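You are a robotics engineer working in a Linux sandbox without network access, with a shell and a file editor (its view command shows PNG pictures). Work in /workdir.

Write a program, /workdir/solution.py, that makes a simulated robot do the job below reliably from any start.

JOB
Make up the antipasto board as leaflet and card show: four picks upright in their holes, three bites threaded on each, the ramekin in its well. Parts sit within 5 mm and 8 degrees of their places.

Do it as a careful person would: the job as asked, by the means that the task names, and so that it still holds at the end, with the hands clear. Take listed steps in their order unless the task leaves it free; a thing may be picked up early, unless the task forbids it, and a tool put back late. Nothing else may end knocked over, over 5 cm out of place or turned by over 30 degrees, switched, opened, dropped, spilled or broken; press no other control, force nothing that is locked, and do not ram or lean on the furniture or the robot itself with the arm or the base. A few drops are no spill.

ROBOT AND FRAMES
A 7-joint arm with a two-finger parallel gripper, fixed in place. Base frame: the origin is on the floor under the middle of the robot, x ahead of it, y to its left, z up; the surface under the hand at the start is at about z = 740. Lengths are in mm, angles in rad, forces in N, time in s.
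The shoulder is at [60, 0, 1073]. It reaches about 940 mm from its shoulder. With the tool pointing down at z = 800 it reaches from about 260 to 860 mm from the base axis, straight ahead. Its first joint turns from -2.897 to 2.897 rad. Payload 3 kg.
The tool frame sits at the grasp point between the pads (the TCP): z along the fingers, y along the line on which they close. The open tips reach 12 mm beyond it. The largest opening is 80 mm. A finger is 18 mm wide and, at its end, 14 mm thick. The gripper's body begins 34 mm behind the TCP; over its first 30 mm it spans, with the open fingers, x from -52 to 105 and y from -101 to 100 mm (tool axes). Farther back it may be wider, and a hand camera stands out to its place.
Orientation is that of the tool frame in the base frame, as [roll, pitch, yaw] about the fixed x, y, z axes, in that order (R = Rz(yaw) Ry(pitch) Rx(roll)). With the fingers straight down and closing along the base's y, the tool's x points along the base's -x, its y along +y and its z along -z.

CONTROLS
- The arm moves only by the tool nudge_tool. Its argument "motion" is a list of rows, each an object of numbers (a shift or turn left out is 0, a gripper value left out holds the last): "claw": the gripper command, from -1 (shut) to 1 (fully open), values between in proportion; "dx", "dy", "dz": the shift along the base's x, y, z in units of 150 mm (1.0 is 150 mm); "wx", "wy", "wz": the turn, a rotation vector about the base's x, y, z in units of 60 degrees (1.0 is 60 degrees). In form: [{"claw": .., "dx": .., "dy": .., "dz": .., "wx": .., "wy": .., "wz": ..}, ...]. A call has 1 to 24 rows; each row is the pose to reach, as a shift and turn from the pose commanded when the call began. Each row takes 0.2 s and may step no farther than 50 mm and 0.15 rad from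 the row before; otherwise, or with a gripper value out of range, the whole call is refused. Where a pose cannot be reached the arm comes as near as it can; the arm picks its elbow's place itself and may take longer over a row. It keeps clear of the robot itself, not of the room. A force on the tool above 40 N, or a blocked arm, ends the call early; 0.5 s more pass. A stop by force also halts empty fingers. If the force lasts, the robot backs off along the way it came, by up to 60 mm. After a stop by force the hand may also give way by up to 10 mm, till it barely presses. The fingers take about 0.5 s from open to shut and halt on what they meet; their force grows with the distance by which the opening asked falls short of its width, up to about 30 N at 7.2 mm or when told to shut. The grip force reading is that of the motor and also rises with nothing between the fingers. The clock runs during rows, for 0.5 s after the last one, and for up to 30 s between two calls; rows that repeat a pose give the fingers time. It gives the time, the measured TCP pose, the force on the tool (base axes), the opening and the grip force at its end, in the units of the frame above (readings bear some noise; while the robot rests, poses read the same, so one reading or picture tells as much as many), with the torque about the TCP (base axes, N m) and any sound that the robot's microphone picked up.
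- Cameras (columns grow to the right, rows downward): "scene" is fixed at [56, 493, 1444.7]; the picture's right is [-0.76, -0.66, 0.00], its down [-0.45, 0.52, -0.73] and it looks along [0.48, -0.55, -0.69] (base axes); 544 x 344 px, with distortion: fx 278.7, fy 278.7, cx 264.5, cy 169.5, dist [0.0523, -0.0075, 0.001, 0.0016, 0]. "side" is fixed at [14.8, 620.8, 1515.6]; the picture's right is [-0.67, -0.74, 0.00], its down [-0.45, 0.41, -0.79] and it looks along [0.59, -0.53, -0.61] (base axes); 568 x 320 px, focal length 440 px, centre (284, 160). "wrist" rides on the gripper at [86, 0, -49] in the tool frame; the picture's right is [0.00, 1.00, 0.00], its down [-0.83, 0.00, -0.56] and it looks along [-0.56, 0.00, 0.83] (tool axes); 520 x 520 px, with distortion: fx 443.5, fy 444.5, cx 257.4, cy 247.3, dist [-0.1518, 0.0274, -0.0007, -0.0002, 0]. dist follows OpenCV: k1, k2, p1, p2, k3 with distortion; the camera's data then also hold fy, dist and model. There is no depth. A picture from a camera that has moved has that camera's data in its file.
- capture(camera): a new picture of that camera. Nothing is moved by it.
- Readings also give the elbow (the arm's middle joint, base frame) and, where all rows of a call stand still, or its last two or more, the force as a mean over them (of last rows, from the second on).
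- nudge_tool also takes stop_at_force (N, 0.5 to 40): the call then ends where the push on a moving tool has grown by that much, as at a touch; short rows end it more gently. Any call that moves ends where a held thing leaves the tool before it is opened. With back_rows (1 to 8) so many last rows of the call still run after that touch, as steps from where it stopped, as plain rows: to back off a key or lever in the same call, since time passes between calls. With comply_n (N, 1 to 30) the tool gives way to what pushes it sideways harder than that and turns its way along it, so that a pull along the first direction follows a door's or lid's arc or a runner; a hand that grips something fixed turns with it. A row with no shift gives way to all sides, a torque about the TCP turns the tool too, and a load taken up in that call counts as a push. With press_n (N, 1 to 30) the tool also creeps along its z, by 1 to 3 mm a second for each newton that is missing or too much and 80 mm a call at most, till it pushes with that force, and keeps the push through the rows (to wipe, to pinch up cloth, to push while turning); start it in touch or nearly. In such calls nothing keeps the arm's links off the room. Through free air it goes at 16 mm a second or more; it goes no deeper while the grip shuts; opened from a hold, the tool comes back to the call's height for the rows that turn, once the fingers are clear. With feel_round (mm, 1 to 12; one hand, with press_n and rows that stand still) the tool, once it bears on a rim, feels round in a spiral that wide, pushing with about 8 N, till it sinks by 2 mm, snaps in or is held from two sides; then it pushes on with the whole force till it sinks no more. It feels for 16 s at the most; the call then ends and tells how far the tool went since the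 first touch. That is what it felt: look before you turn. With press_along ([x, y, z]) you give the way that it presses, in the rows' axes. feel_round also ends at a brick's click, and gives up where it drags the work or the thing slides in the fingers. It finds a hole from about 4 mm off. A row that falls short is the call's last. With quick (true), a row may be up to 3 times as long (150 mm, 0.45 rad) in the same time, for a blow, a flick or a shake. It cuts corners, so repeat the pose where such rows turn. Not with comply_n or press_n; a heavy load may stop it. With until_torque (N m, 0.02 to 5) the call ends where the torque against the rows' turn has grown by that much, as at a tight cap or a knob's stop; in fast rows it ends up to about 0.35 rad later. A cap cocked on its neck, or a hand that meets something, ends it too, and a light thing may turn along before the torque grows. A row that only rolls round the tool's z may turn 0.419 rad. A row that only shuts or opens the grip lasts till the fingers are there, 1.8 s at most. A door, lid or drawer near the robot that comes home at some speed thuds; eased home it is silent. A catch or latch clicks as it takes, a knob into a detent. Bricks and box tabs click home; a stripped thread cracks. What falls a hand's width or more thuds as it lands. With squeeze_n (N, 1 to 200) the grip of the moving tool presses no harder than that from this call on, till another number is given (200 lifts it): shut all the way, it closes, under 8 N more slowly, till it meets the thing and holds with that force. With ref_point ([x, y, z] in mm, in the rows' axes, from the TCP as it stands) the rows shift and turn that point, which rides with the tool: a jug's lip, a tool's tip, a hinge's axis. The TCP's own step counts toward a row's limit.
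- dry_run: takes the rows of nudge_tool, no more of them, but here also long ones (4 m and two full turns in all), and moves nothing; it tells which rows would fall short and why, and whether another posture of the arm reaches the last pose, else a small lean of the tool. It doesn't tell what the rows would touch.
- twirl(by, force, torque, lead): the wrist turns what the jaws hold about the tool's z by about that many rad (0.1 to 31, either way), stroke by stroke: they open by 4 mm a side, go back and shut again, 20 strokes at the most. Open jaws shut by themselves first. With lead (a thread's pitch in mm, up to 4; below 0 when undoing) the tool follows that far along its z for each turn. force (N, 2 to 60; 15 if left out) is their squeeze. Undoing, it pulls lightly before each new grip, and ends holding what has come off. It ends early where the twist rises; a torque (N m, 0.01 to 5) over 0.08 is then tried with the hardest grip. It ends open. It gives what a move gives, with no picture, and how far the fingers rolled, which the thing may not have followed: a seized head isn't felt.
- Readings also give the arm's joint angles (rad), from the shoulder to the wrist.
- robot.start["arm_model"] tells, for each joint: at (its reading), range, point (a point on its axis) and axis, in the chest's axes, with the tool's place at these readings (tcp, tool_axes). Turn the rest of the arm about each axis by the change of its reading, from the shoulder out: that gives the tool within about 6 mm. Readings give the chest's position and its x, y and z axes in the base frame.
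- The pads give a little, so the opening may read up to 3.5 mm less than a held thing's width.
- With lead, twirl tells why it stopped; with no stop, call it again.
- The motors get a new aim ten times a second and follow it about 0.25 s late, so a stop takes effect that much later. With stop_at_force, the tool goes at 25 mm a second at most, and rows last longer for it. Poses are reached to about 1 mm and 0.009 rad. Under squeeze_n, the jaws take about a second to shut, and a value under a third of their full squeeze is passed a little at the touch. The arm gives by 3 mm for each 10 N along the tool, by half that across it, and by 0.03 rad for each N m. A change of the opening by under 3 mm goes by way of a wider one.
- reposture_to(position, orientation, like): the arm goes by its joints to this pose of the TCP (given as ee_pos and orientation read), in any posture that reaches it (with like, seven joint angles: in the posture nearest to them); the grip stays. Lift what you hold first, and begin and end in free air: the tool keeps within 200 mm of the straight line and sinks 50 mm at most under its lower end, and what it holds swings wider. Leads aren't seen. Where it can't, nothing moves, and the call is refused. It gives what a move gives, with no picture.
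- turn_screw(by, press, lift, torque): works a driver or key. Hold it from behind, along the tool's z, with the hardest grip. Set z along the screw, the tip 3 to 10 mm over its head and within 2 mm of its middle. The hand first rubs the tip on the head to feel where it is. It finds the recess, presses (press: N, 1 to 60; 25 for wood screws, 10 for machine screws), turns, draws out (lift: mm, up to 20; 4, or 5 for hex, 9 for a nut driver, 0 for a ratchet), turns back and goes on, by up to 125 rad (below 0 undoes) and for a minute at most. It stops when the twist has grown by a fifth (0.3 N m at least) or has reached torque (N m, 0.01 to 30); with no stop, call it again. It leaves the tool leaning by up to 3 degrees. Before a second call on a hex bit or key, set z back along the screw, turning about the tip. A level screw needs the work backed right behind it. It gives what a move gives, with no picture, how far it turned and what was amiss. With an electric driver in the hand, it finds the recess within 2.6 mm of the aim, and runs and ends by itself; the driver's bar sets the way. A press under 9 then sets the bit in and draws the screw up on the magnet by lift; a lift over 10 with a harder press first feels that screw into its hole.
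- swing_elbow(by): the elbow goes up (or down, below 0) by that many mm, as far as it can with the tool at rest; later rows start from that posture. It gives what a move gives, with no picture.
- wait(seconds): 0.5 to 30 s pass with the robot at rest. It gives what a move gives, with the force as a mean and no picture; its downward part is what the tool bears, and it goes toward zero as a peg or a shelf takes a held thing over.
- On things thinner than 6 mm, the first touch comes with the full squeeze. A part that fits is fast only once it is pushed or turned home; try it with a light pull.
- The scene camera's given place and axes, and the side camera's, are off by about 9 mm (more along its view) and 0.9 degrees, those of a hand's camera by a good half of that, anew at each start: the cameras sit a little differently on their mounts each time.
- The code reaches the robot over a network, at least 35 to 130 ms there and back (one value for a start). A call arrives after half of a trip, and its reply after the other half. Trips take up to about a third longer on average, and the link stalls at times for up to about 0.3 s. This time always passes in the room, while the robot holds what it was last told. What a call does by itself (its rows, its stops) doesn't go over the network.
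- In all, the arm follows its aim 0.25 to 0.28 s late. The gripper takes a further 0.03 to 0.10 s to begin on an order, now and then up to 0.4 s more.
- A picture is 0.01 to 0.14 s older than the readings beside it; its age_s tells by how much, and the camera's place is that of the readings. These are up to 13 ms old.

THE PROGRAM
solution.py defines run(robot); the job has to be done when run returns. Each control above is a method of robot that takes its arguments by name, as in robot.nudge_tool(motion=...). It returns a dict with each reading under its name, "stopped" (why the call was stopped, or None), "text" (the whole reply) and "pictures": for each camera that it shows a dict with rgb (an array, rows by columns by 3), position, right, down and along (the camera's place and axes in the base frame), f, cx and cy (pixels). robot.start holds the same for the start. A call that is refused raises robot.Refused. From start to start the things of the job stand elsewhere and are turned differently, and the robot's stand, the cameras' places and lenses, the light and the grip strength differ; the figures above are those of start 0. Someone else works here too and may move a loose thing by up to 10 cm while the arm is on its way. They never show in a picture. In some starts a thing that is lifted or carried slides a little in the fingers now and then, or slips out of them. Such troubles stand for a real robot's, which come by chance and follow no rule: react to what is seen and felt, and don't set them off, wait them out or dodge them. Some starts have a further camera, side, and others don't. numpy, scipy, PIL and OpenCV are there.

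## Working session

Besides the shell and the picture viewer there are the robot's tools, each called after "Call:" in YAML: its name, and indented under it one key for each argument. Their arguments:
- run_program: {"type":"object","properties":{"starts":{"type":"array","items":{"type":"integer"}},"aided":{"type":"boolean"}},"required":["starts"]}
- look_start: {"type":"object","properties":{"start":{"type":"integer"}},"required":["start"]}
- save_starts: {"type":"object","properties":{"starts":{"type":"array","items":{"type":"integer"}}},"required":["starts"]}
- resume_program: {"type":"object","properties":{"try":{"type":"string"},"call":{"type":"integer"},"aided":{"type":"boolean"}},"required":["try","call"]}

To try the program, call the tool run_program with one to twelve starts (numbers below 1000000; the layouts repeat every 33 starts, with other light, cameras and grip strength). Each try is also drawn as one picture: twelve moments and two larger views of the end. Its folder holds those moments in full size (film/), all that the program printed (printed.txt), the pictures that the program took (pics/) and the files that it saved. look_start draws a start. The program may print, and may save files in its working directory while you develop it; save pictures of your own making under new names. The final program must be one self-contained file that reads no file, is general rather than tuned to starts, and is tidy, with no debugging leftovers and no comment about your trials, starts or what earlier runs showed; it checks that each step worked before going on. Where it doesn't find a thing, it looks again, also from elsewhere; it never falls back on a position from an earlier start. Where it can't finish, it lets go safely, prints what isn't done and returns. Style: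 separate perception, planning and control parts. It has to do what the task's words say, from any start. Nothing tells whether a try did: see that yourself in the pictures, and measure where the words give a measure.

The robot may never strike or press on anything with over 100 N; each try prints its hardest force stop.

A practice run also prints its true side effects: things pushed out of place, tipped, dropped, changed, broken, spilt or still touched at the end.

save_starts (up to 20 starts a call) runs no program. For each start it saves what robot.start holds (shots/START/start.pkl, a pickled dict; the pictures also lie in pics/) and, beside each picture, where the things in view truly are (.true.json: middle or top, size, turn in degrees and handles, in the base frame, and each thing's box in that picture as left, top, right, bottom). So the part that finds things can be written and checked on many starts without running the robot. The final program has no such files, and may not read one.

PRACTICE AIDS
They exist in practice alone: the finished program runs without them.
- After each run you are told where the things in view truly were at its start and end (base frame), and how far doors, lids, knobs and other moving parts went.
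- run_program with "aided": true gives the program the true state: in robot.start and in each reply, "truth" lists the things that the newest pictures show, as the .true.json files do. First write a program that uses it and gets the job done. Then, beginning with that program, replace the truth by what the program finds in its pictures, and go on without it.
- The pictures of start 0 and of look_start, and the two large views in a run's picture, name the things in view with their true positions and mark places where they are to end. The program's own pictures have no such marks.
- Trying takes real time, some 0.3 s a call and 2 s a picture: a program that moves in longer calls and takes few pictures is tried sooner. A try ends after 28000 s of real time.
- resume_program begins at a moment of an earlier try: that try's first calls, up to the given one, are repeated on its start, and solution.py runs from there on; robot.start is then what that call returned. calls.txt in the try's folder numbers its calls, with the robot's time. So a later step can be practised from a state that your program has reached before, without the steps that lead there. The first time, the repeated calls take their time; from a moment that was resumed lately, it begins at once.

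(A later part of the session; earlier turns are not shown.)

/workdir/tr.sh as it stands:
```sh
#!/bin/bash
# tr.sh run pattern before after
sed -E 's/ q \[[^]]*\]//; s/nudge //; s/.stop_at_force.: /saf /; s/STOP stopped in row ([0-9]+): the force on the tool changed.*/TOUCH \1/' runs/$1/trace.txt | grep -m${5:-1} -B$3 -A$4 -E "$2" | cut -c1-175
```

Call:
run_program:
  starts: [25,39,40,41,42,43,44,45,46,47,48,49]
  aided: true

```text
start 25: the program ran to its end; ended at 747 s after 395 calls; force stops 0; side effects: none; picture: runs/015_start25/film.png
truly, at the start (base frame, mm): antipasto board middle [698.0, 150.0, 756.0], turned 85.0 degrees; cocktail pick middle [599.0, 489.0, 812.0], turned -101.0 degrees; cocktail pick middle [591.0, 450.0, 812.0], turned -101.0 degrees; cocktail pick middle [584.0, 411.0, 812.0], turned -101.0 degrees; cocktail pick middle [576.0, 371.0, 812.0], turned -101.0 degrees; olive ramekin middle [717.0, 388.0, 757.0], turned -66.0 degrees; mozzarella ball middle [438.0, -97.0, 752.0], turned 92.0 degrees; cherry tomato middle [632.0, -358.0, 752.0], turned -140.0 degrees; green olive middle [724.0, -321.0, 752.0], turned -165.0 degrees; salami chunk middle [518.0, -105.0, 748.0], turned -153.0 degrees; cheese cube middle [662.0, -277.0, 760.0], turned 29.0 degrees; green olive middle [818.0, -128.0, 752.0], turned -175.0 degrees; mozzarella ball middle [515.0, -13.0, 752.0], turned 166.0 degrees; cherry tomato middle [849.0, -290.0, 752.0], turned -118.0 degrees; green olive middle [757.0, -161.0, 762.0], turned 88.0 degrees; salami chunk middle [817.0, -62.0, 748.0], turned 56.0 degrees
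truly, at the end (base frame, mm): antipasto board middle [698.0, 150.0, 756.0], turned 85.0 degrees; cocktail pick middle [703.0, 199.0, 816.0], turned 141.0 degrees; cocktail pick middle [697.0, 141.0, 816.0], turned 172.0 degrees; olive ramekin middle [709.0, 265.0, 771.0], turned 21.0 degrees; mozzarella ball middle [686.0, 26.0, 798.0], turned -3.0 degrees; cherry tomato middle [687.0, 26.0, 823.0], turned 171.0 degrees; green olive middle [692.0, 84.0, 834.0], turned -50.0 degrees; salami chunk middle [703.0, 200.0, 794.0], turned -120.0 degrees; cheese cube middle [691.0, 83.0, 812.0], turned -5.0 degrees; green olive middle [703.0, 200.0, 834.0], turned 166.0 degrees; mozzarella ball middle [698.0, 141.0, 798.0], turned 145.0 degrees; cherry tomato middle [697.0, 141.0, 823.0], turned 86.0 degrees; green olive middle [698.0, 141.0, 847.0], turned -171.0 degrees; salami chunk middle [691.0, 84.0, 794.0], turned 82.0 degrees; cheese cube middle [702.0, 200.0, 812.0], turned 175.0 degrees; green olive middle [687.0, 26.0, 847.0], turned -163.0 degrees
salami on pick 2: the fingers shut to 0.3 mm, which is not a salami
ramekin in its well: the arm was stopped on its way (stopped in row 7: the held thing left the tool; the commanded pose is now the measured one)
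The board is made up.

start 39: the program ran to its end; ended at 714 s after 363 calls; force stops 0; side effects: none; picture: runs/015_start39/film.png
truly, at the start (base frame, mm): antipasto board middle [283.0, 508.0, 756.0], turned 51.0 degrees; cocktail pick middle [-54.0, 788.0, 812.0], turned -15.0 degrees; cocktail pick middle [-15.0, 778.0, 812.0], turned -15.0 degrees; cocktail pick middle [23.0, 767.0, 812.0], turned -15.0 degrees; cocktail pick middle [62.0, 757.0, 812.0], turned -15.0 degrees; olive ramekin middle [266.0, 726.0, 757.0], turned 127.0 degrees; mozzarella ball middle [210.0, 789.0, 752.0], turned -111.0 degrees; cherry tomato middle [724.0, 419.0, 752.0], turned 84.0 degrees; green olive middle [663.0, 531.0, 750.0], turned 121.0 degrees; salami chunk middle [412.0, 235.0, 748.0], turned -88.0 degrees; cheese cube middle [345.0, 372.0, 750.0], turned -109.0 degrees; green olive middle [446.0, 344.0, 752.0], turned -20.0 degrees; mozzarella ball middle [497.0, 206.0, 752.0], turned 113.0 degrees; cherry tomato middle [506.0, 532.0, 762.0], turned -119.0 degrees; green olive middle [687.0, 315.0, 752.0], turned -38.0 degrees; salami chunk middle [584.0, 535.0, 758.0], turned -149.0 degrees
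truly, at the end (base frame, mm): antipasto board middle [283.0, 508.0, 756.0], turned 51.0 degrees; cocktail pick middle [314.0, 546.0, 816.0], turned -21.0 degrees; cocktail pick middle [278.0, 501.0, 816.0], turned -116.0 degrees; cocktail pick middle [242.0, 455.0, 816.0], turned -134.0 degrees; cocktail pick middle [205.0, 410.0, 816.0], turned 8.0 degrees; olive ramekin middle [355.0, 597.0, 771.0], turned 60.0 degrees; mozzarella ball middle [278.0, 501.0, 798.0], turned 105.0 degrees; cherry tomato middle [277.0, 502.0, 823.0], turned 61.0 degrees; green olive middle [315.0, 546.0, 834.0], turned 96.0 degrees; salami chunk middle [242.0, 455.0, 794.0], turned -67.0 degrees; cheese cube middle [241.0, 455.0, 812.0], turned -128.0 degrees; green olive middle [205.0, 410.0, 847.0], turned 46.0 degrees; mozzarella ball middle [205.0, 410.0, 798.0], turned 119.0 degrees; cherry tomato middle [205.0, 411.0, 823.0], turned -23.0 degrees; green olive middle [241.0, 455.0, 834.0], turned 89.0 degrees; salami chunk middle [314.0, 546.0, 794.0], turned -173.0 degrees
The board is made up.

start 40: the program ran to its end; ended at 759 s after 384 calls; force stops 0; side effects: none; picture: runs/015_start40/film.png
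truly, at the start (base frame, mm): antipasto board middle [604.0, 158.0, 756.0], turned -96.0 degrees; cocktail pick middle [453.0, 425.0, 812.0], turned -78.0 degrees; cocktail pick middle [461.0, 385.0, 812.0], turned -78.0 degrees; cocktail pick middle [470.0, 346.0, 812.0], turned -78.0 degrees; cocktail pick middle [478.0, 307.0, 812.0], turned -78.0 degrees; olive ramekin middle [621.0, 499.0, 757.0], turned -70.0 degrees; mozzarella ball middle [459.0, 109.0, 752.0], turned 62.0 degrees; cherry tomato middle [626.0, -239.0, 762.0], turned 163.0 degrees; green olive middle [379.0, -70.0, 752.0], turned -97.0 degrees; salami chunk middle [541.0, -299.0, 748.0], turned 147.0 degrees; cheese cube middle [485.0, -279.0, 750.0], turned 71.0 degrees; green olive middle [508.0, -182.0, 750.0], turned 100.0 degrees; mozzarella ball middle [535.0, -103.0, 762.0], turned -22.0 degrees; cherry tomato middle [760.0, -272.0, 752.0], turned -44.0 degrees; green olive middle [562.0, -237.0, 762.0], turned 129.0 degrees; salami chunk middle [403.0, -292.0, 748.0], turned 59.0 degrees
truly, at the end (base frame, mm): antipasto board middle [604.0, 158.0, 756.0], turned -96.0 degrees; cocktail pick middle [599.0, 109.0, 816.0], turned 150.0 degrees; cocktail pick middle [604.0, 167.0, 816.0], turned -178.0 degrees; cocktail pick middle [616.0, 283.0, 816.0], turned -130.0 degrees; olive ramekin middle [593.0, 43.0, 771.0], turned -95.0 degrees; mozzarella ball middle [616.0, 282.0, 798.0], turned 116.0 degrees; cherry tomato middle [615.0, 283.0, 823.0], turned 112.0 degrees; green olive middle [600.0, 109.0, 834.0], turned -176.0 degrees; salami chunk middle [599.0, 109.0, 794.0], turned 66.0 degrees; cheese cube middle [599.0, 108.0, 812.0], turned 84.0 degrees; green olive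 middle [610.0, 224.0, 834.0], turned -52.0 degrees; mozzarella ball middle [605.0, 167.0, 798.0], turned 10.0 degrees; cherry tomato middle [605.0, 168.0, 823.0], turned -23.0 degrees; green olive middle [604.0, 167.0, 847.0], turned -162.0 degrees; salami chunk middle [610.0, 225.0, 794.0], turned 144.0 degrees; cheese cube middle [609.0, 226.0, 812.0], turned -94.0 degrees
mozzarella on pick 3: the fingers shut to 0.0 mm, which is not a mozzarella
The board is made up.

start 41: the program ran to its end; ended at 756 s after 373 calls; force stops 0; side effects: none; picture: runs/015_start41/film.png
truly, at the start (base frame, mm): antipasto board middle [681.0, 91.0, 756.0], turned -115.0 degrees; cocktail pick middle [588.0, 448.0, 812.0], turned -74.0 degrees; cocktail pick middle [598.0, 410.0, 812.0], turned -74.0 degrees; cocktail pick middle [609.0, 371.0, 812.0], turned -74.0 degrees; cocktail pick middle [620.0, 333.0, 812.0], turned -74.0 degrees; olive ramekin middle [766.0, 353.0, 757.0], turned 58.0 degrees; mozzarella ball middle [749.0, -180.0, 762.0], turned 35.0 degrees; cherry tomato middle [665.0, -213.0, 762.0], turned 20.0 degrees; green olive middle [449.0, -23.0, 752.0], turned -174.0 degrees; salami chunk middle [832.0, -266.0, 748.0], turned -120.0 degrees; cheese cube middle [628.0, -299.0, 760.0], turned -132.0 degrees; green olive middle [812.0, -344.0, 752.0], turned 12.0 degrees; mozzarella ball middle [729.0, -240.0, 762.0], turned 39.0 degrees; cherry tomato middle [648.0, -378.0, 752.0], turned -162.0 degrees; green olive middle [487.0, -237.0, 752.0], turned 20.0 degrees; salami chunk middle [587.0, -188.0, 758.0], turned 109.0 degrees
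truly, at the end (base frame, mm): antipasto board middle [681.0, 91.0, 756.0], turned -115.0 degrees; cocktail pick middle [684.0, 99.0, 816.0], turned 160.0 degrees; cocktail pick middle [660.0, 47.0, 816.0], turned -19.0 degrees; cocktail pick middle [733.0, 205.0, 816.0], turned 157.0 degrees; cocktail pick middle [709.0, 152.0, 816.0], turned -169.0 degrees; olive ramekin middle [633.0, -13.0, 771.0], turned -153.0 degrees; mozzarella ball middle [685.0, 99.0, 798.0], turned 130.0 degrees; cherry tomato middle [734.0, 204.0, 823.0], turned -47.0 degrees; green olive middle [734.0, 205.0, 847.0], turned 86.0 degrees; salami chunk middle [661.0, 47.0, 794.0], turned -70.0 degrees; cheese cube middle [660.0, 47.0, 812.0], turned 156.0 degrees; green olive middle [661.0, 48.0, 834.0], turned 106.0 degrees; mozzarella ball middle [733.0, 205.0, 798.0], turned 158.0 degrees; cherry tomato middle [685.0, 99.0, 823.0], turned -173.0 degrees; green olive middle [685.0, 99.0, 847.0], turned 40.0 degrees; salami chunk middle [709.0, 152.0, 794.0], turned -140.0 degrees
The board is made up.

start 42: the program ran to its end; ended at 763 s after 378 calls; force stops 0; side effects: none; picture: runs/015_start42/film.png
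truly, at the start (base frame, mm): antipasto board middle [364.0, 512.0, 756.0], turned 43.0 degrees; cocktail pick middle [182.0, 744.0, 812.0], turned -29.0 degrees; cocktail pick middle [217.0, 725.0, 812.0], turned -29.0 degrees; cocktail pick middle [252.0, 706.0, 812.0], turned -29.0 degrees; cocktail pick middle [287.0, 686.0, 812.0], turned -29.0 degrees; olive ramekin middle [425.0, 778.0, 757.0], turned 155.0 degrees; mozzarella ball middle [549.0, 169.0, 752.0], turned -59.0 degrees; cherry tomato middle [524.0, 264.0, 752.0], turned -58.0 degrees; green olive middle [663.0, 424.0, 762.0], turned 89.0 degrees; salami chunk middle [468.0, 369.0, 748.0], turned 46.0 degrees; cheese cube middle [615.0, 374.0, 760.0], turned -1.0 degrees; green olive middle [519.0, 514.0, 752.0], turned -70.0 degrees; mozzarella ball middle [734.0, 232.0, 752.0], turned -174.0 degrees; cherry tomato middle [597.0, 251.0, 752.0], turned 106.0 degrees; green olive middle [587.0, 512.0, 750.0], turned 41.0 degrees; salami chunk middle [836.0, 227.0, 748.0], turned 62.0 degrees
truly, at the end (base frame, mm): antipasto board middle [364.0, 512.0, 756.0], turned 43.0 degrees; cocktail pick middle [357.0, 506.0, 816.0], turned 34.0 degrees; cocktail pick middle [400.0, 545.0, 816.0], turned 31.0 degrees; cocktail pick middle [272.0, 427.0, 816.0], turned 23.0 degrees; cocktail pick middle [315.0, 466.0, 816.0], turned 38.0 degrees; olive ramekin middle [450.0, 589.0, 771.0], turned -87.0 degrees; mozzarella ball middle [273.0, 426.0, 798.0], turned 30.0 degrees; cherry tomato middle [272.0, 426.0, 823.0], turned -107.0 degrees; green olive middle [357.0, 507.0, 847.0], turned -168.0 degrees; salami chunk middle [314.0, 466.0, 794.0], turned -6.0 degrees; cheese cube middle [315.0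, 467.0, 812.0], turned 42.0 degrees; green olive middle [315.0, 466.0, 834.0], turned 167.0 degrees; mozzarella ball middle [357.0, 507.0, 798.0], turned -54.0 degrees; cherry tomato middle [357.0, 507.0, 823.0], turned 90.0 degrees; green olive middle [273.0, 428.0, 847.0], turned -145.0 degrees; salami chunk middle [400.0, 546.0, 794.0], turned 176.0 degrees
salami on pick 4: the salami has moved
The board is made up.

start 43: the program ran to its end; ended at 711 s after 368 calls; force stops 0; side effects: none; picture: runs/015_start43/film.png
truly, at the start (base frame, mm): antipasto board middle [569.0, 70.0, 756.0], turned 8.0 degrees; cocktail pick middle [507.0, 380.0, 812.0], turned -80.0 degrees; cocktail pick middle [514.0, 341.0, 812.0], turned -80.0 degrees; cocktail pick middle [522.0, 301.0, 812.0], turned -80.0 degrees; cocktail pick middle [529.0, 262.0, 812.0], turned -80.0 degrees; olive ramekin middle [753.0, 289.0, 757.0], turned 62.0 degrees; mozzarella ball middle [852.0, -271.0, 752.0], turned -90.0 degrees; cherry tomato middle [823.0, -169.0, 752.0], turned 13.0 degrees; green olive middle [640.0, -52.0, 752.0], turned 137.0 degrees; salami chunk middle [641.0, -321.0, 758.0], turned 42.0 degrees; cheese cube middle [805.0, -240.0, 750.0], turned -45.0 degrees; green olive middle [520.0, -258.0, 752.0], turned -8.0 degrees; mozzarella ball middle [454.0, -108.0, 752.0], turned -79.0 degrees; cherry tomato middle [746.0, -369.0, 752.0], turned 123.0 degrees; green olive middle [755.0, -142.0, 762.0], turned -80.0 degrees; salami chunk middle [545.0, -78.0, 748.0], turned 154.0 degrees
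truly, at the end (base frame, mm): antipasto board middle [569.0, 70.0, 756.0], turned 8.0 degrees; cocktail pick middle [560.0, 69.0, 816.0], turned -33.0 degrees; cocktail pick middle [618.0, 77.0, 816.0], turned -14.0 degrees; cocktail pick middle [503.0, 61.0, 816.0], turned 169.0 degrees; cocktail pick middle [445.0, 52.0, 816.0], turned 168.0 degrees; olive ramekin middle [683.0, 86.0, 771.0], turned -134.0 degrees; mozzarella ball middle [561.0, 69.0, 798.0], turned 30.0 degrees; cherry tomato middle [561.0, 68.0, 823.0], turned -38.0 degrees; green olive middle [503.0, 61.0, 834.0], turned 84.0 degrees; salami chunk middle [503.0, 61.0, 794.0], turned 80.0 degrees; cheese cube middle [617.0, 77.0, 812.0], turned 8.0 degrees; green olive middle [446.0, 52.0, 847.0], turned 90.0 degrees; mozzarella ball middle [445.0, 52.0, 798.0], turned -57.0 degrees; cherry tomato middle [446.0, 53.0, 823.0], turned -109.0 degrees; green olive middle [618.0, 77.0, 834.0], turned -132.0 degrees; salami chunk middle [618.0, 77.0, 794.0], turned 132.0 degrees
The board is made up.

start 44: the program ran to its end; ended at 700 s after 366 calls; force stops 0; side effects: none; picture: runs/015_start44/film.png
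truly, at the start (base frame, mm): antipasto board middle [574.0, 127.0, 756.0], turned -6.0 degrees; cocktail pick middle [687.0, 456.0, 812.0], turned -75.0 degrees; cocktail pick middle [698.0, 418.0, 812.0], turned -75.0 degrees; cocktail pick middle [708.0, 379.0, 812.0], turned -75.0 degrees; cocktail pick middle [719.0, 340.0, 812.0], turned -75.0 degrees; olive ramekin middle [489.0, 347.0, 757.0], turned -136.0 degrees; mozzarella ball middle [753.0, -296.0, 752.0], turned 160.0 degrees; cherry tomato middle [599.0, -313.0, 752.0], turned -4.0 degrees; green olive middle [419.0, -201.0, 752.0], turned -68.0 degrees; salami chunk middle [681.0, -87.0, 758.0], turned 43.0 degrees; cheese cube middle [474.0, -127.0, 750.0], turned 174.0 degrees; green olive middle [760.0, -232.0, 752.0], turned 134.0 degrees; mozzarella ball middle [755.0, -173.0, 752.0], turned 100.0 degrees; cherry tomato middle [628.0, -94.0, 762.0], turned 81.0 degrees; green olive middle [465.0, -310.0, 752.0], turned 4.0 degrees; salami chunk middle [601.0, -262.0, 758.0], turned -116.0 degrees
truly, at the end (base frame, mm): antipasto board middle [574.0, 127.0, 756.0], turned -6.0 degrees; cocktail pick middle [623.0, 122.0, 816.0], turned -13.0 degrees; cocktail pick middle [565.0, 127.0, 816.0], turned 178.0 degrees; cocktail pick middle [507.0, 133.0, 816.0], turned -174.0 degrees; cocktail pick middle [450.0, 139.0, 816.0], turned -175.0 degrees; olive ramekin middle [688.0, 115.0, 771.0], turned 153.0 degrees; mozzarella ball middle [565.0, 127.0, 798.0], turned 140.0 degrees; cherry tomato middle [565.0, 128.0, 823.0], turned -39.0 degrees; green olive middle [450.0, 139.0, 847.0], turned -29.0 degrees; salami chunk middle [623.0, 122.0, 794.0], turned 27.0 degrees; cheese cube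 middle [507.0, 133.0, 812.0], turned 174.0 degrees; green olive middle [565.0, 127.0, 847.0], turned 128.0 degrees; mozzarella ball middle [449.0, 138.0, 798.0], turned -11.0 degrees; cherry tomato middle [449.0, 140.0, 823.0], turned -165.0 degrees; green olive middle [622.0, 121.0, 834.0], turned 13.0 degrees; salami chunk middle [508.0, 133.0, 794.0], turned -168.0 degrees
salami on pick 4: the salami has moved
The board is made up.

start 45: the program ran to its end; ended at 712 s after 369 calls; force stops 0; side effects: none; picture: runs/015_start45/film.png
truly, at the start (base frame, mm): antipasto board middle [583.0, -232.0, 756.0], turned 142.0 degrees; cocktail pick middle [891.0, -191.0, 812.0], turned -153.0 degrees; cocktail pick middle [856.0, -209.0, 812.0], turned -153.0 degrees; cocktail pick middle [820.0, -227.0, 812.0], turned -153.0 degrees; cocktail pick middle [784.0, -245.0, 812.0], turned -153.0 degrees; olive ramekin middle [641.0, 24.0, 757.0], turned 99.0 degrees; mozzarella ball middle [538.0, -360.0, 752.0], turned 67.0 degrees; cherry tomato middle [214.0, -463.0, 752.0], turned 57.0 degrees; green olive middle [502.0, -496.0, 752.0], turned 55.0 degrees; salami chunk middle [368.0, -305.0, 748.0], turned -69.0 degrees; cheese cube middle [397.0, -509.0, 760.0], turned -140.0 degrees; green olive middle [260.0, -743.0, 752.0], turned -83.0 degrees; mozzarella ball middle [242.0, -687.0, 752.0], turned 54.0 degrees; cherry tomato middle [501.0, -406.0, 752.0], turned 37.0 degrees; green olive middle [411.0, -586.0, 762.0], turned -63.0 degrees; salami chunk middle [483.0, -637.0, 754.0], turned -86.0 degrees
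truly, at the end (base frame, mm): antipasto board middle [583.0, -232.0, 756.0], turned 142.0 degrees; cocktail pick middle [545.0, -201.0, 816.0], turned -64.0 degrees; cocktail pick middle [590.0, -237.0, 816.0], turned 28.0 degrees; olive ramekin middle [493.0, -159.0, 771.0], turned -127.0 degrees; mozzarella ball middle [681.0, -310.0, 798.0], turned -60.0 degrees; cherry tomato middle [681.0, -309.0, 823.0], turned 15.0 degrees; green olive middle [681.0, -310.0, 847.0], turned 166.0 degrees; salami chunk middle [635.0, -273.0, 794.0], turned 119.0 degrees; cheese cube middle [545.0, -202.0, 812.0], turned 141.0 degrees; green olive middle [636.0, -274.0, 834.0], turned 12.0 degrees; mozzarella ball middle [591.0, -237.0, 798.0], turned 77.0 degrees; cherry tomato middle [589.0, -237.0, 823.0], turned -1.0 degrees; green olive middle [591.0, -237.0, 847.0], turned -101.0 degrees; salami chunk middle [545.0, -201.0, 794.0], turned -11.0 degrees; cheese cube middle [635.0, -273.0, 812.0], turned -39.0 degrees; green olive middle [545.0, -201.0, 834.0], turned -175.0 degrees
The board is made up.

start 46: the program ran to its end; ended at 713 s after 375 calls; force stops 0; side effects: none; picture: runs/015_start46/film.png
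truly, at the start (base frame, mm): antipasto board middle [602.0, 71.0, 756.0], turned -177.0 degrees; cocktail pick middle [683.0, 361.0, 812.0], turned -99.0 degrees; cocktail pick middle [677.0, 321.0, 812.0], turned -99.0 degrees; cocktail pick middle [670.0, 282.0, 812.0], turned -99.0 degrees; cocktail pick middle [664.0, 242.0, 812.0], turned -99.0 degrees; olive ramekin middle [446.0, 277.0, 757.0], turned 95.0 degrees; mozzarella ball middle [664.0, -49.0, 752.0], turned 56.0 degrees; cherry tomato middle [707.0, -266.0, 762.0], turned -49.0 degrees; green olive middle [608.0, -300.0, 762.0], turned 52.0 degrees; salami chunk middle [652.0, -373.0, 748.0], turned -100.0 degrees; cheese cube middle [734.0, -197.0, 760.0], turned -105.0 degrees; green olive middle [817.0, -190.0, 752.0], turned -134.0 degrees; mozzarella ball middle [838.0, -103.0, 752.0], turned 60.0 degrees; cherry tomato middle [500.0, -248.0, 752.0], turned -39.0 degrees; green olive middle [465.0, -106.0, 752.0], turned 73.0 degrees; salami chunk middle [763.0, -101.0, 758.0], turned -43.0 degrees
truly, at the end (base frame, mm): antipasto board middle [602.0, 71.0, 756.0], turned -177.0 degrees; cocktail pick middle [553.0, 69.0, 816.0], turned 158.0 degrees; cocktail pick middle [726.0, 77.0, 816.0], turned -138.0 degrees; cocktail pick middle [611.0, 72.0, 816.0], turned -24.0 degrees; cocktail pick middle [668.0, 74.0, 816.0], turned -22.0 degrees; olive ramekin middle [487.0, 66.0, 771.0], turned -112.0 degrees; mozzarella ball middle [726.0, 77.0, 798.0], turned -76.0 degrees; cherry tomato middle [610.0, 71.0, 823.0], turned -166.0 degrees; green olive middle [669.0, 74.0, 834.0], turned 54.0 degrees; salami chunk middle [669.0, 74.0, 794.0], turned 7.0 degrees; cheese cube middle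 [553.0, 69.0, 812.0], turned -178.0 degrees; green olive middle [610.0, 72.0, 847.0], turned -177.0 degrees; mozzarella ball middle [611.0, 72.0, 798.0], turned 123.0 degrees; cherry tomato middle [727.0, 78.0, 823.0], turned -45.0 degrees; green olive middle [727.0, 76.0, 847.0], turned -105.0 degrees; salami chunk middle [553.0, 69.0, 794.0], turned -25.0 degrees
olive on pick 1: the olive has moved
The board is made up.

start 47: the program ran to its end; ended at 753 s after 380 calls; force stops 0; side effects: none; picture: runs/015_start47/film.png
truly, at the start (base frame, mm): antipasto board middle [569.0, 117.0, 756.0], turned 86.0 degrees; cocktail pick middle [556.0, 442.0, 812.0], turned -98.0 degrees; cocktail pick middle [551.0, 402.0, 812.0], turned -98.0 degrees; cocktail pick middle [546.0, 362.0, 812.0], turned -98.0 degrees; cocktail pick middle [541.0, 323.0, 812.0], turned -98.0 degrees; olive ramekin middle [633.0, 342.0, 757.0], turned -161.0 degrees; mozzarella ball middle [701.0, -302.0, 762.0], turned 3.0 degrees; cherry tomato middle [447.0, -307.0, 752.0], turned -148.0 degrees; green olive middle [508.0, -221.0, 750.0], turned -88.0 degrees; salami chunk middle [772.0, -129.0, 748.0], turned -159.0 degrees; cheese cube middle [678.0, 31.0, 750.0], turned 151.0 degrees; green olive middle [677.0, -58.0, 752.0], turned -119.0 degrees; mozzarella ball middle [572.0, -192.0, 762.0], turned 88.0 degrees; cherry tomato middle [654.0, -293.0, 762.0], turned -90.0 degrees; green olive middle [634.0, -246.0, 762.0], turned 102.0 degrees; salami chunk middle [408.0, -247.0, 748.0], turned 19.0 degrees
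truly, at the end (base frame, mm): antipasto board middle [569.0, 117.0, 756.0], turned 86.0 degrees; cocktail pick middle [573.0, 165.0, 816.0], turned -23.0 degrees; cocktail pick middle [565.0, 50.0, 816.0], turned 165.0 degrees; cocktail pick middle [569.0, 108.0, 816.0], turned 133.0 degrees; cocktail pick middle [560.0, -8.0, 816.0], turned -143.0 degrees; olive ramekin middle [578.0, 231.0, 771.0], turned 78.0 degrees; mozzarella ball middle [569.0, 108.0, 798.0], turned -92.0 degrees; cherry tomato middle [560.0, -7.0, 823.0], turned -151.0 degrees; green olive middle [565.0, 50.0, 834.0], turned 155.0 degrees; salami chunk middle [573.0, 165.0, 794.0], turned -131.0 degrees; cheese cube middle [564.0, 50.0, 812.0], turned -5.0 degrees; green olive middle [574.0, 166.0, 834.0], turned 147.0 degrees; mozzarella ball middle [561.0, -8.0, 798.0], turned 143.0 degrees; cherry tomato middle [570.0, 109.0, 823.0], turned -140.0 degrees; green olive middle [568.0, 108.0, 847.0], turned -22.0 degrees; salami chunk middle [565.0, 50.0, 794.0], turned 60.0 degrees
salami on pick 4: the salami has moved
The board is made up.

start 48: the program ran to its end; ended at 760 s after 388 calls; force stops 0; side effects: none; picture: runs/015_start48/film.png
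truly, at the start (base frame, mm): antipasto board middle [484.0, 34.0, 756.0], turned -17.0 degrees; cocktail pick middle [536.0, 302.0, 812.0], turned -88.0 degrees; cocktail pick middle [537.0, 262.0, 812.0], turned -88.0 degrees; cocktail pick middle [539.0, 223.0, 812.0], turned -88.0 degrees; cocktail pick middle [540.0, 183.0, 812.0], turned -88.0 degrees; olive ramekin middle [509.0, 499.0, 757.0], turned -27.0 degrees; mozzarella ball middle [642.0, -467.0, 752.0], turned 125.0 degrees; cherry tomato middle [600.0, -335.0, 762.0], turned -60.0 degrees; green olive middle [655.0, -124.0, 752.0], turned -155.0 degrees; salami chunk middle [567.0, -412.0, 748.0], turned 139.0 degrees; cheese cube middle [706.0, -105.0, 750.0], turned -177.0 degrees; green olive middle [547.0, -217.0, 762.0], turned -173.0 degrees; mozzarella ball middle [758.0, -239.0, 752.0], turned 126.0 degrees; cherry tomato middle [350.0, -301.0, 752.0], turned 154.0 degrees; green olive middle [713.0, 23.0, 752.0], turned -107.0 degrees; salami chunk middle [675.0, -352.0, 758.0], turned -3.0 degrees
truly, at the end (base frame, mm): antipasto board middle [484.0, 34.0, 756.0], turned -17.0 degrees; cocktail pick middle [475.0, 36.0, 816.0], turned 151.0 degrees; cocktail pick middle [531.0, 19.0, 816.0], turned 155.0 degrees; cocktail pick middle [420.0, 53.0, 816.0], turned 171.0 degrees; cocktail pick middle [365.0, 71.0, 816.0], turned -51.0 degrees; olive ramekin middle [594.0, 0.0, 771.0], turned -175.0 degrees; mozzarella ball middle [475.0, 37.0, 798.0], turned 63.0 degrees; cherry tomato middle [364.0, 71.0, 823.0], turned -122.0 degrees; green olive middle [420.0, 54.0, 834.0], turned 128.0 degrees; salami chunk middle [420.0, 53.0, 794.0], turned 92.0 degrees; cheese cube middle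 [530.0, 20.0, 812.0], turned 74.0 degrees; green olive middle [365.0, 70.0, 847.0], turned -115.0 degrees; mozzarella ball middle [364.0, 70.0, 798.0], turned 94.0 degrees; cherry tomato middle [475.0, 36.0, 823.0], turned -126.0 degrees; green olive middle [531.0, 19.0, 834.0], turned -153.0 degrees; salami chunk middle [531.0, 19.0, 794.0], turned -65.0 degrees
tomato on pick 1: the arm was stopped on its way (stopped in row 13: the held thing left the tool; the commanded pose is now the measured one)
The board is made up.

start 49: the program ran to its end; ended at 707 s after 363 calls; force stops 0; side effects: none; picture: runs/015_start49/film.png
truly, at the start (base frame, mm): antipasto board middle [516.0, 144.0, 756.0], turned 176.0 degrees; cocktail pick middle [468.0, 384.0, 812.0], turned -106.0 degrees; cocktail pick middle [457.0, 345.0, 812.0], turned -106.0 degrees; cocktail pick middle [446.0, 307.0, 812.0], turned -106.0 degrees; cocktail pick middle [436.0, 268.0, 812.0], turned -106.0 degrees; olive ramekin middle [605.0, 398.0, 757.0], turned 41.0 degrees; mozzarella ball middle [768.0, -159.0, 752.0], turned -89.0 degrees; cherry tomato middle [767.0, -95.0, 752.0], turned 28.0 degrees; green olive middle [643.0, 1.0, 752.0], turned -108.0 degrees; salami chunk middle [446.0, -93.0, 748.0], turned 56.0 degrees; cheese cube middle [551.0, -381.0, 750.0], turned 20.0 degrees; green olive middle [511.0, -47.0, 750.0], turned -88.0 degrees; mozzarella ball middle [475.0, -275.0, 752.0], turned -132.0 degrees; cherry tomato middle [467.0, -220.0, 752.0], turned -139.0 degrees; green olive middle [624.0, -112.0, 762.0], turned -144.0 degrees; salami chunk middle [660.0, -45.0, 758.0], turned -79.0 degrees
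truly, at the end (base frame, mm): antipasto board middle [516.0, 144.0, 756.0], turned 176.0 degrees; cocktail pick middle [467.0, 148.0, 816.0], turned 141.0 degrees; cocktail pick middle [525.0, 144.0, 816.0], turned 166.0 degrees; cocktail pick middle [583.0, 140.0, 816.0], turned -54.0 degrees; cocktail pick middle [641.0, 136.0, 816.0], turned 56.0 degrees; olive ramekin middle [402.0, 153.0, 771.0], turned -1.0 degrees; mozzarella ball middle [641.0, 136.0, 798.0], turned -48.0 degrees; cherry tomato middle [640.0, 136.0, 823.0], turned 53.0 degrees; green olive middle [583.0, 140.0, 834.0], turned 127.0 degrees; salami chunk middle [583.0, 139.0, 794.0], turned -143.0 degrees; cheese cube middle [466.0, 147.0, 812.0], turned -95.0 degrees; green olive middle [640.0, 136.0, 847.0], turned 33.0 degrees; mozzarella ball middle [526.0, 143.0, 798.0], turned -102.0 degrees; cherry tomato middle [525.0, 143.0, 823.0], turned -74.0 degrees; green olive middle [525.0, 143.0, 847.0], turned -43.0 degrees; salami chunk middle [467.0, 149.0, 794.0], turned 36.0 degrees
The board is made up.
```

```bash
cd /workdir && ./tr.sh 015_start25 "PRINT ramekin" 12 42 | cut -c1-220; grep -c "pic [0-9]* insert<" runs/015_*/trace.txt
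```

```text
363 pic 111 look_at<examine<pick_up 
364 t693 swing 0 {'by': 150} pick_up [733.1, 382.1, 903.7] op 65.1 F [-0.6, -0.2, 0.0]  
    measure ramekin [717.1 387.9 757.5] tilt 0 share 0.87/174
365 t695 4  go<reach_round<pick_up [715.9, 387.4, 825.8] op 65.1 F [0.5, 0.2, -0.1]  
366 pic 112 reach_round<pick_up 
    fit reach_round d [0.4 0.1 0. ] [717.5 388.  757.5] tilt 0 share 0.80/137
367 t696 2  reach_round<pick_up [717.4, 388.3, 810.7] op 65.1 F [-0.5, -0.1, -0.2]  
368 t698 9 {saf 4.0} reach_round<pick_up [716.8, 387.6, 775.8] op 65.1 F [0.2, 0.5, -0.3]  
369 t700 2 {'squeeze_n': 200.0} pick_up [716.7, 387.6, 775.5] op 50.7 F [-0.8, 0.5, 0.3]  
370 pic 113 pick_up TRUE held [-2.8  0.4 18.3] tilt 0
    measure_held ramekin was [-2.7  0.  18.1] now [-2.5 -0.2 18. ] turn [ 0.5 -0.1  0.1] share 0.90/131
371 t702 7  pick_up [716.8, 387.5, 819.5] op 0.0 F [0.3, -0.8, 0.7] STOP stopped in row 7: the held thing left the tool; the commanded pose is  
PRINT ramekin in its well: the arm was stopped on its way (stopped in row 7: the held thing left the tool; the commanded pose is now the measured one)
372 t704 9  rise_clear<free_hand [716.3, 388.7, 920.1] op 0.0 F [0.0, 0.4, -0.7]  
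373 t709 19  go<look_at<examine<pick_up [709.4, 344.2, 968.3] op 65.2 F [1.1, 0.3, 0.3]  
374 pic 114 look_at<examine<pick_up 
375 t711 4  go<look_at<examine<pick_up [710.3, 371.9, 904.6] op 65.2 F [0.4, -0.7, 0.5]  
376 pic 115 look_at<examine<pick_up 
377 t717 24  go<look_at<examine<pick_up [710.3, 401.4, 903.4] op 65.2 F [0.5, 0.8, 0.1]  
378 t718 4  go<look_at<examine<pick_up [709.8, 403.2, 903.2] op 65.2 F [-0.8, -0.5, 0.4]  
379 pic 116 look_at<examine<pick_up 
    measure ramekin [716.7 387.6 756.8] tilt 0 share 0.84/174
380 t720 4  go<reach_round<pick_up [717.1, 387.1, 824.4] op 65.2 F [-0.3, 0.1, -0.2]  
381 pic 117 reach_round<pick_up 
    fit reach_round d [-0.5  0.1  0. ] [716.2 387.7 756.8] tilt 0 share 0.80/137
382 t721 2  reach_round<pick_up [717.5, 387.4, 811.1] op 65.2 F [0.2, 0.3, 0.3]  
383 t724 9 {saf 4.0} reach_round<pick_up [716.8, 387.2, 775.1] op 65.2 F [-0.3, -0.6, -0.7]  
384 t725 2 {'squeeze_n': 200.0} pick_up [716.8, 387.2, 775.1] op 51.3 F [-0.6, 0.3, 0.4]  
385 pic 118 pick_up TRUE held [-2.7  0.7 17.9] tilt 0
    measure_held ramekin was [-2.6  0.  18.1] now [-2.7 -0.1 17.8] turn [ 0.2 -0.2  0. ] share 0.77/128
386 t727 7  pick_up [716.3, 387.4, 820.3] op 51.3 F [0.2, -0.1, -1.0]  
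387 t733 24  go<hover<put_in [709.3, 265.0, 940.5] op 51.3 F [-0.7, 0.0, -1.1]  
388 pic 119 hover<put_in TRUE held [-2.8  0.1 17.3] tilt 0
    measure_held ramekin was [-2.7 -0.1 17.8] now [-2.3 -0.1 17.4] turn [-0.  -0.2 -0. ] share 0.65/126
    fit board_is_still_there d [ 0.2 -0.2  0. ] [698.  150.3 772. ] tilt 0 share 0.62/401
389 t735 9  insert<put_in [709.2, 264.7, 812.9] op 51.3 F [-0.1, -0.1, -1.0]  
390 t740 19 {saf 4.0} insert<put_in [708.9, 264.9, 789.3] op 51.3 F [-0.2, -0.3, -0.7] TOUCH 18
391 t741 4 {saf 9.0} insert<put_in [709.2, 265.1, 789.3] op 51.3 F [-0.5, 0.1, -0.6] TOUCH 4
392 t742 2  put_in [709.2, 265.1, 789.2] op 65.2 F [0.0, 0.3, -0.6]  
393 t745 12  put_in [709.0, 265.0, 923.4] op 65.2 F [0.4, 0.0, -0.4]  
394 pic 120 put_in 
    fit sits_in_place d [1.4 1.2 0.8] [709.9 265.8 769.8] tilt 0 share 0.71/84
395 t747 7  rise_clear<finish [709.4, 265.0, 999.6] op 65.2 F [-0.3, -0.2, -0.2]  
PRINT The board is made up.
real 1157 s
runs/015_start25/trace.txt:1
runs/015_start39/trace.txt:0
runs/015_start40/trace.txt:0
runs/015_start41/trace.txt:0
runs/015_start42/trace.txt:0
runs/015_start43/trace.txt:0
runs/015_start44/trace.txt:0
runs/015_start45/trace.txt:1
runs/015_start46/trace.txt:0
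runs/015_start47/trace.txt:0
runs/015_start48/trace.txt:0
runs/015_start49/trace.txt:0
```

View /workdir/runs/015_start25/film.png

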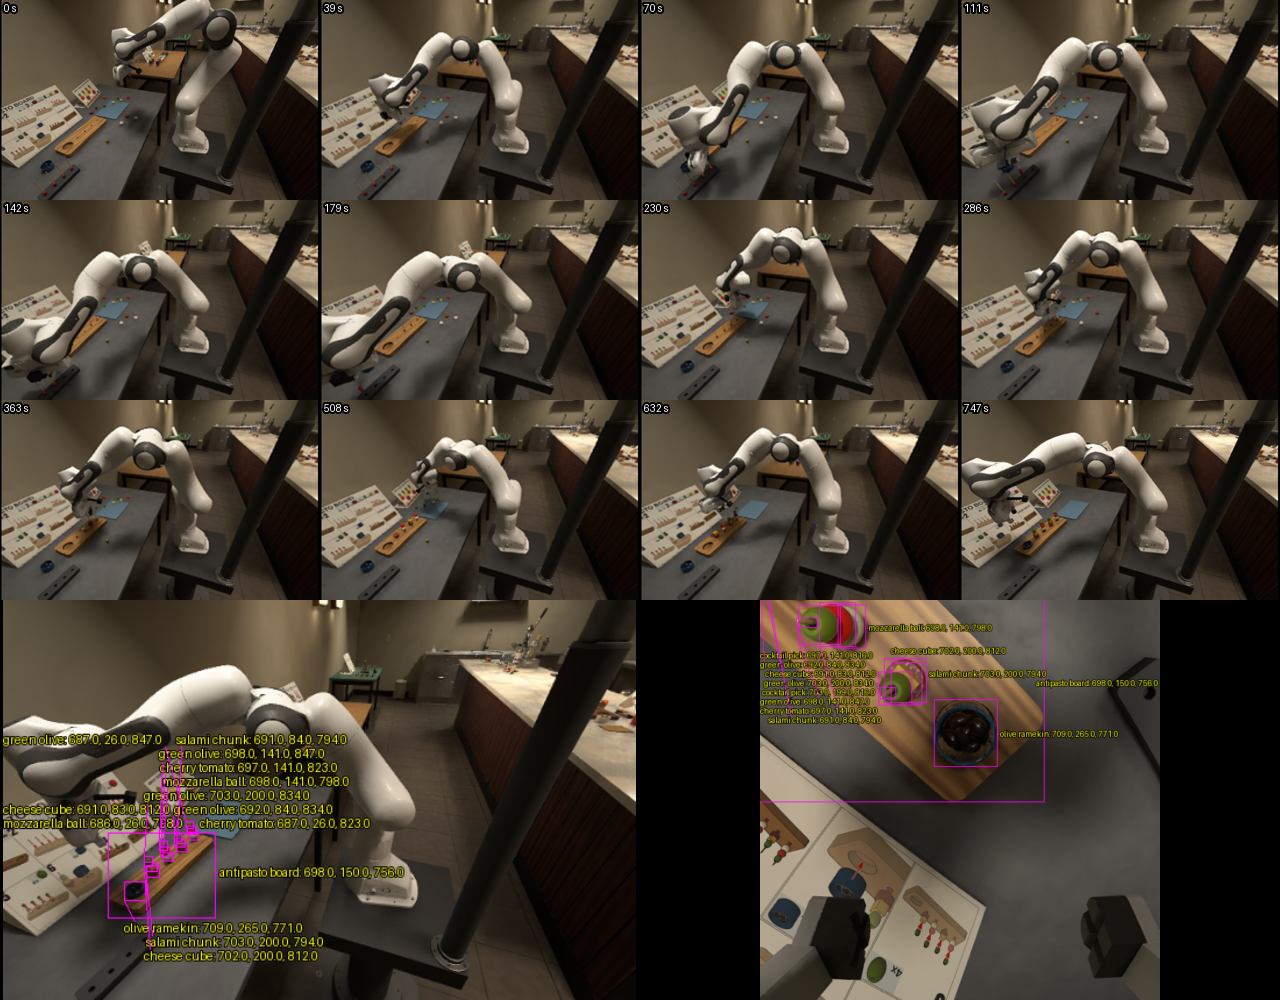

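```bash
cd /workdir && cat card.py; python3 card.py $(cd runs; ls -d 013_* 014_* 015_start39)
```

```text
from dev import *
ims=[];lab=[]
for a in sys.argv[1:]:
    r=Run(a); l=r.L[-1]; P=[p for p in l['panels'] if p[1][0]<300]
    if not P: print(a,'no card'); continue
    pose,(w,h)=P[0]; s,y=np.meshgrid(np.linspace(1,0,110),np.linspace(w/2,-w/2,156),indexing='ij')
    pts=transform(pose,np.stack([s*h*np.sin(PANEL_LEAN),y,s*h*np.cos(PANEL_LEAN)],-1).reshape(-1,3)).reshape(110,156,3)
    best=None
    for i in r.find('sweep')+r.find('search')+r.find('examine')[:30:2]:
        v=r.view(i); px=v.project(pts); sc=v.shows(px).mean()
        if best is None or sc>best[0]+0.02: best=(sc,v,px)
        if sc>0.99: break
    im=best[1].sample(best[1].rgb,best[2]); im=(im*230/np.percentile(im,90)).clip(0,255).astype(np.uint8)[:,:,::-1]
    ims.append(cv2.copyMakeBorder(im,30,16,0,0,cv2.BORDER_CONSTANT)); lab.append(a.split('t')[-1])
montage(ims,'v/m.png',8,156,lab)
```

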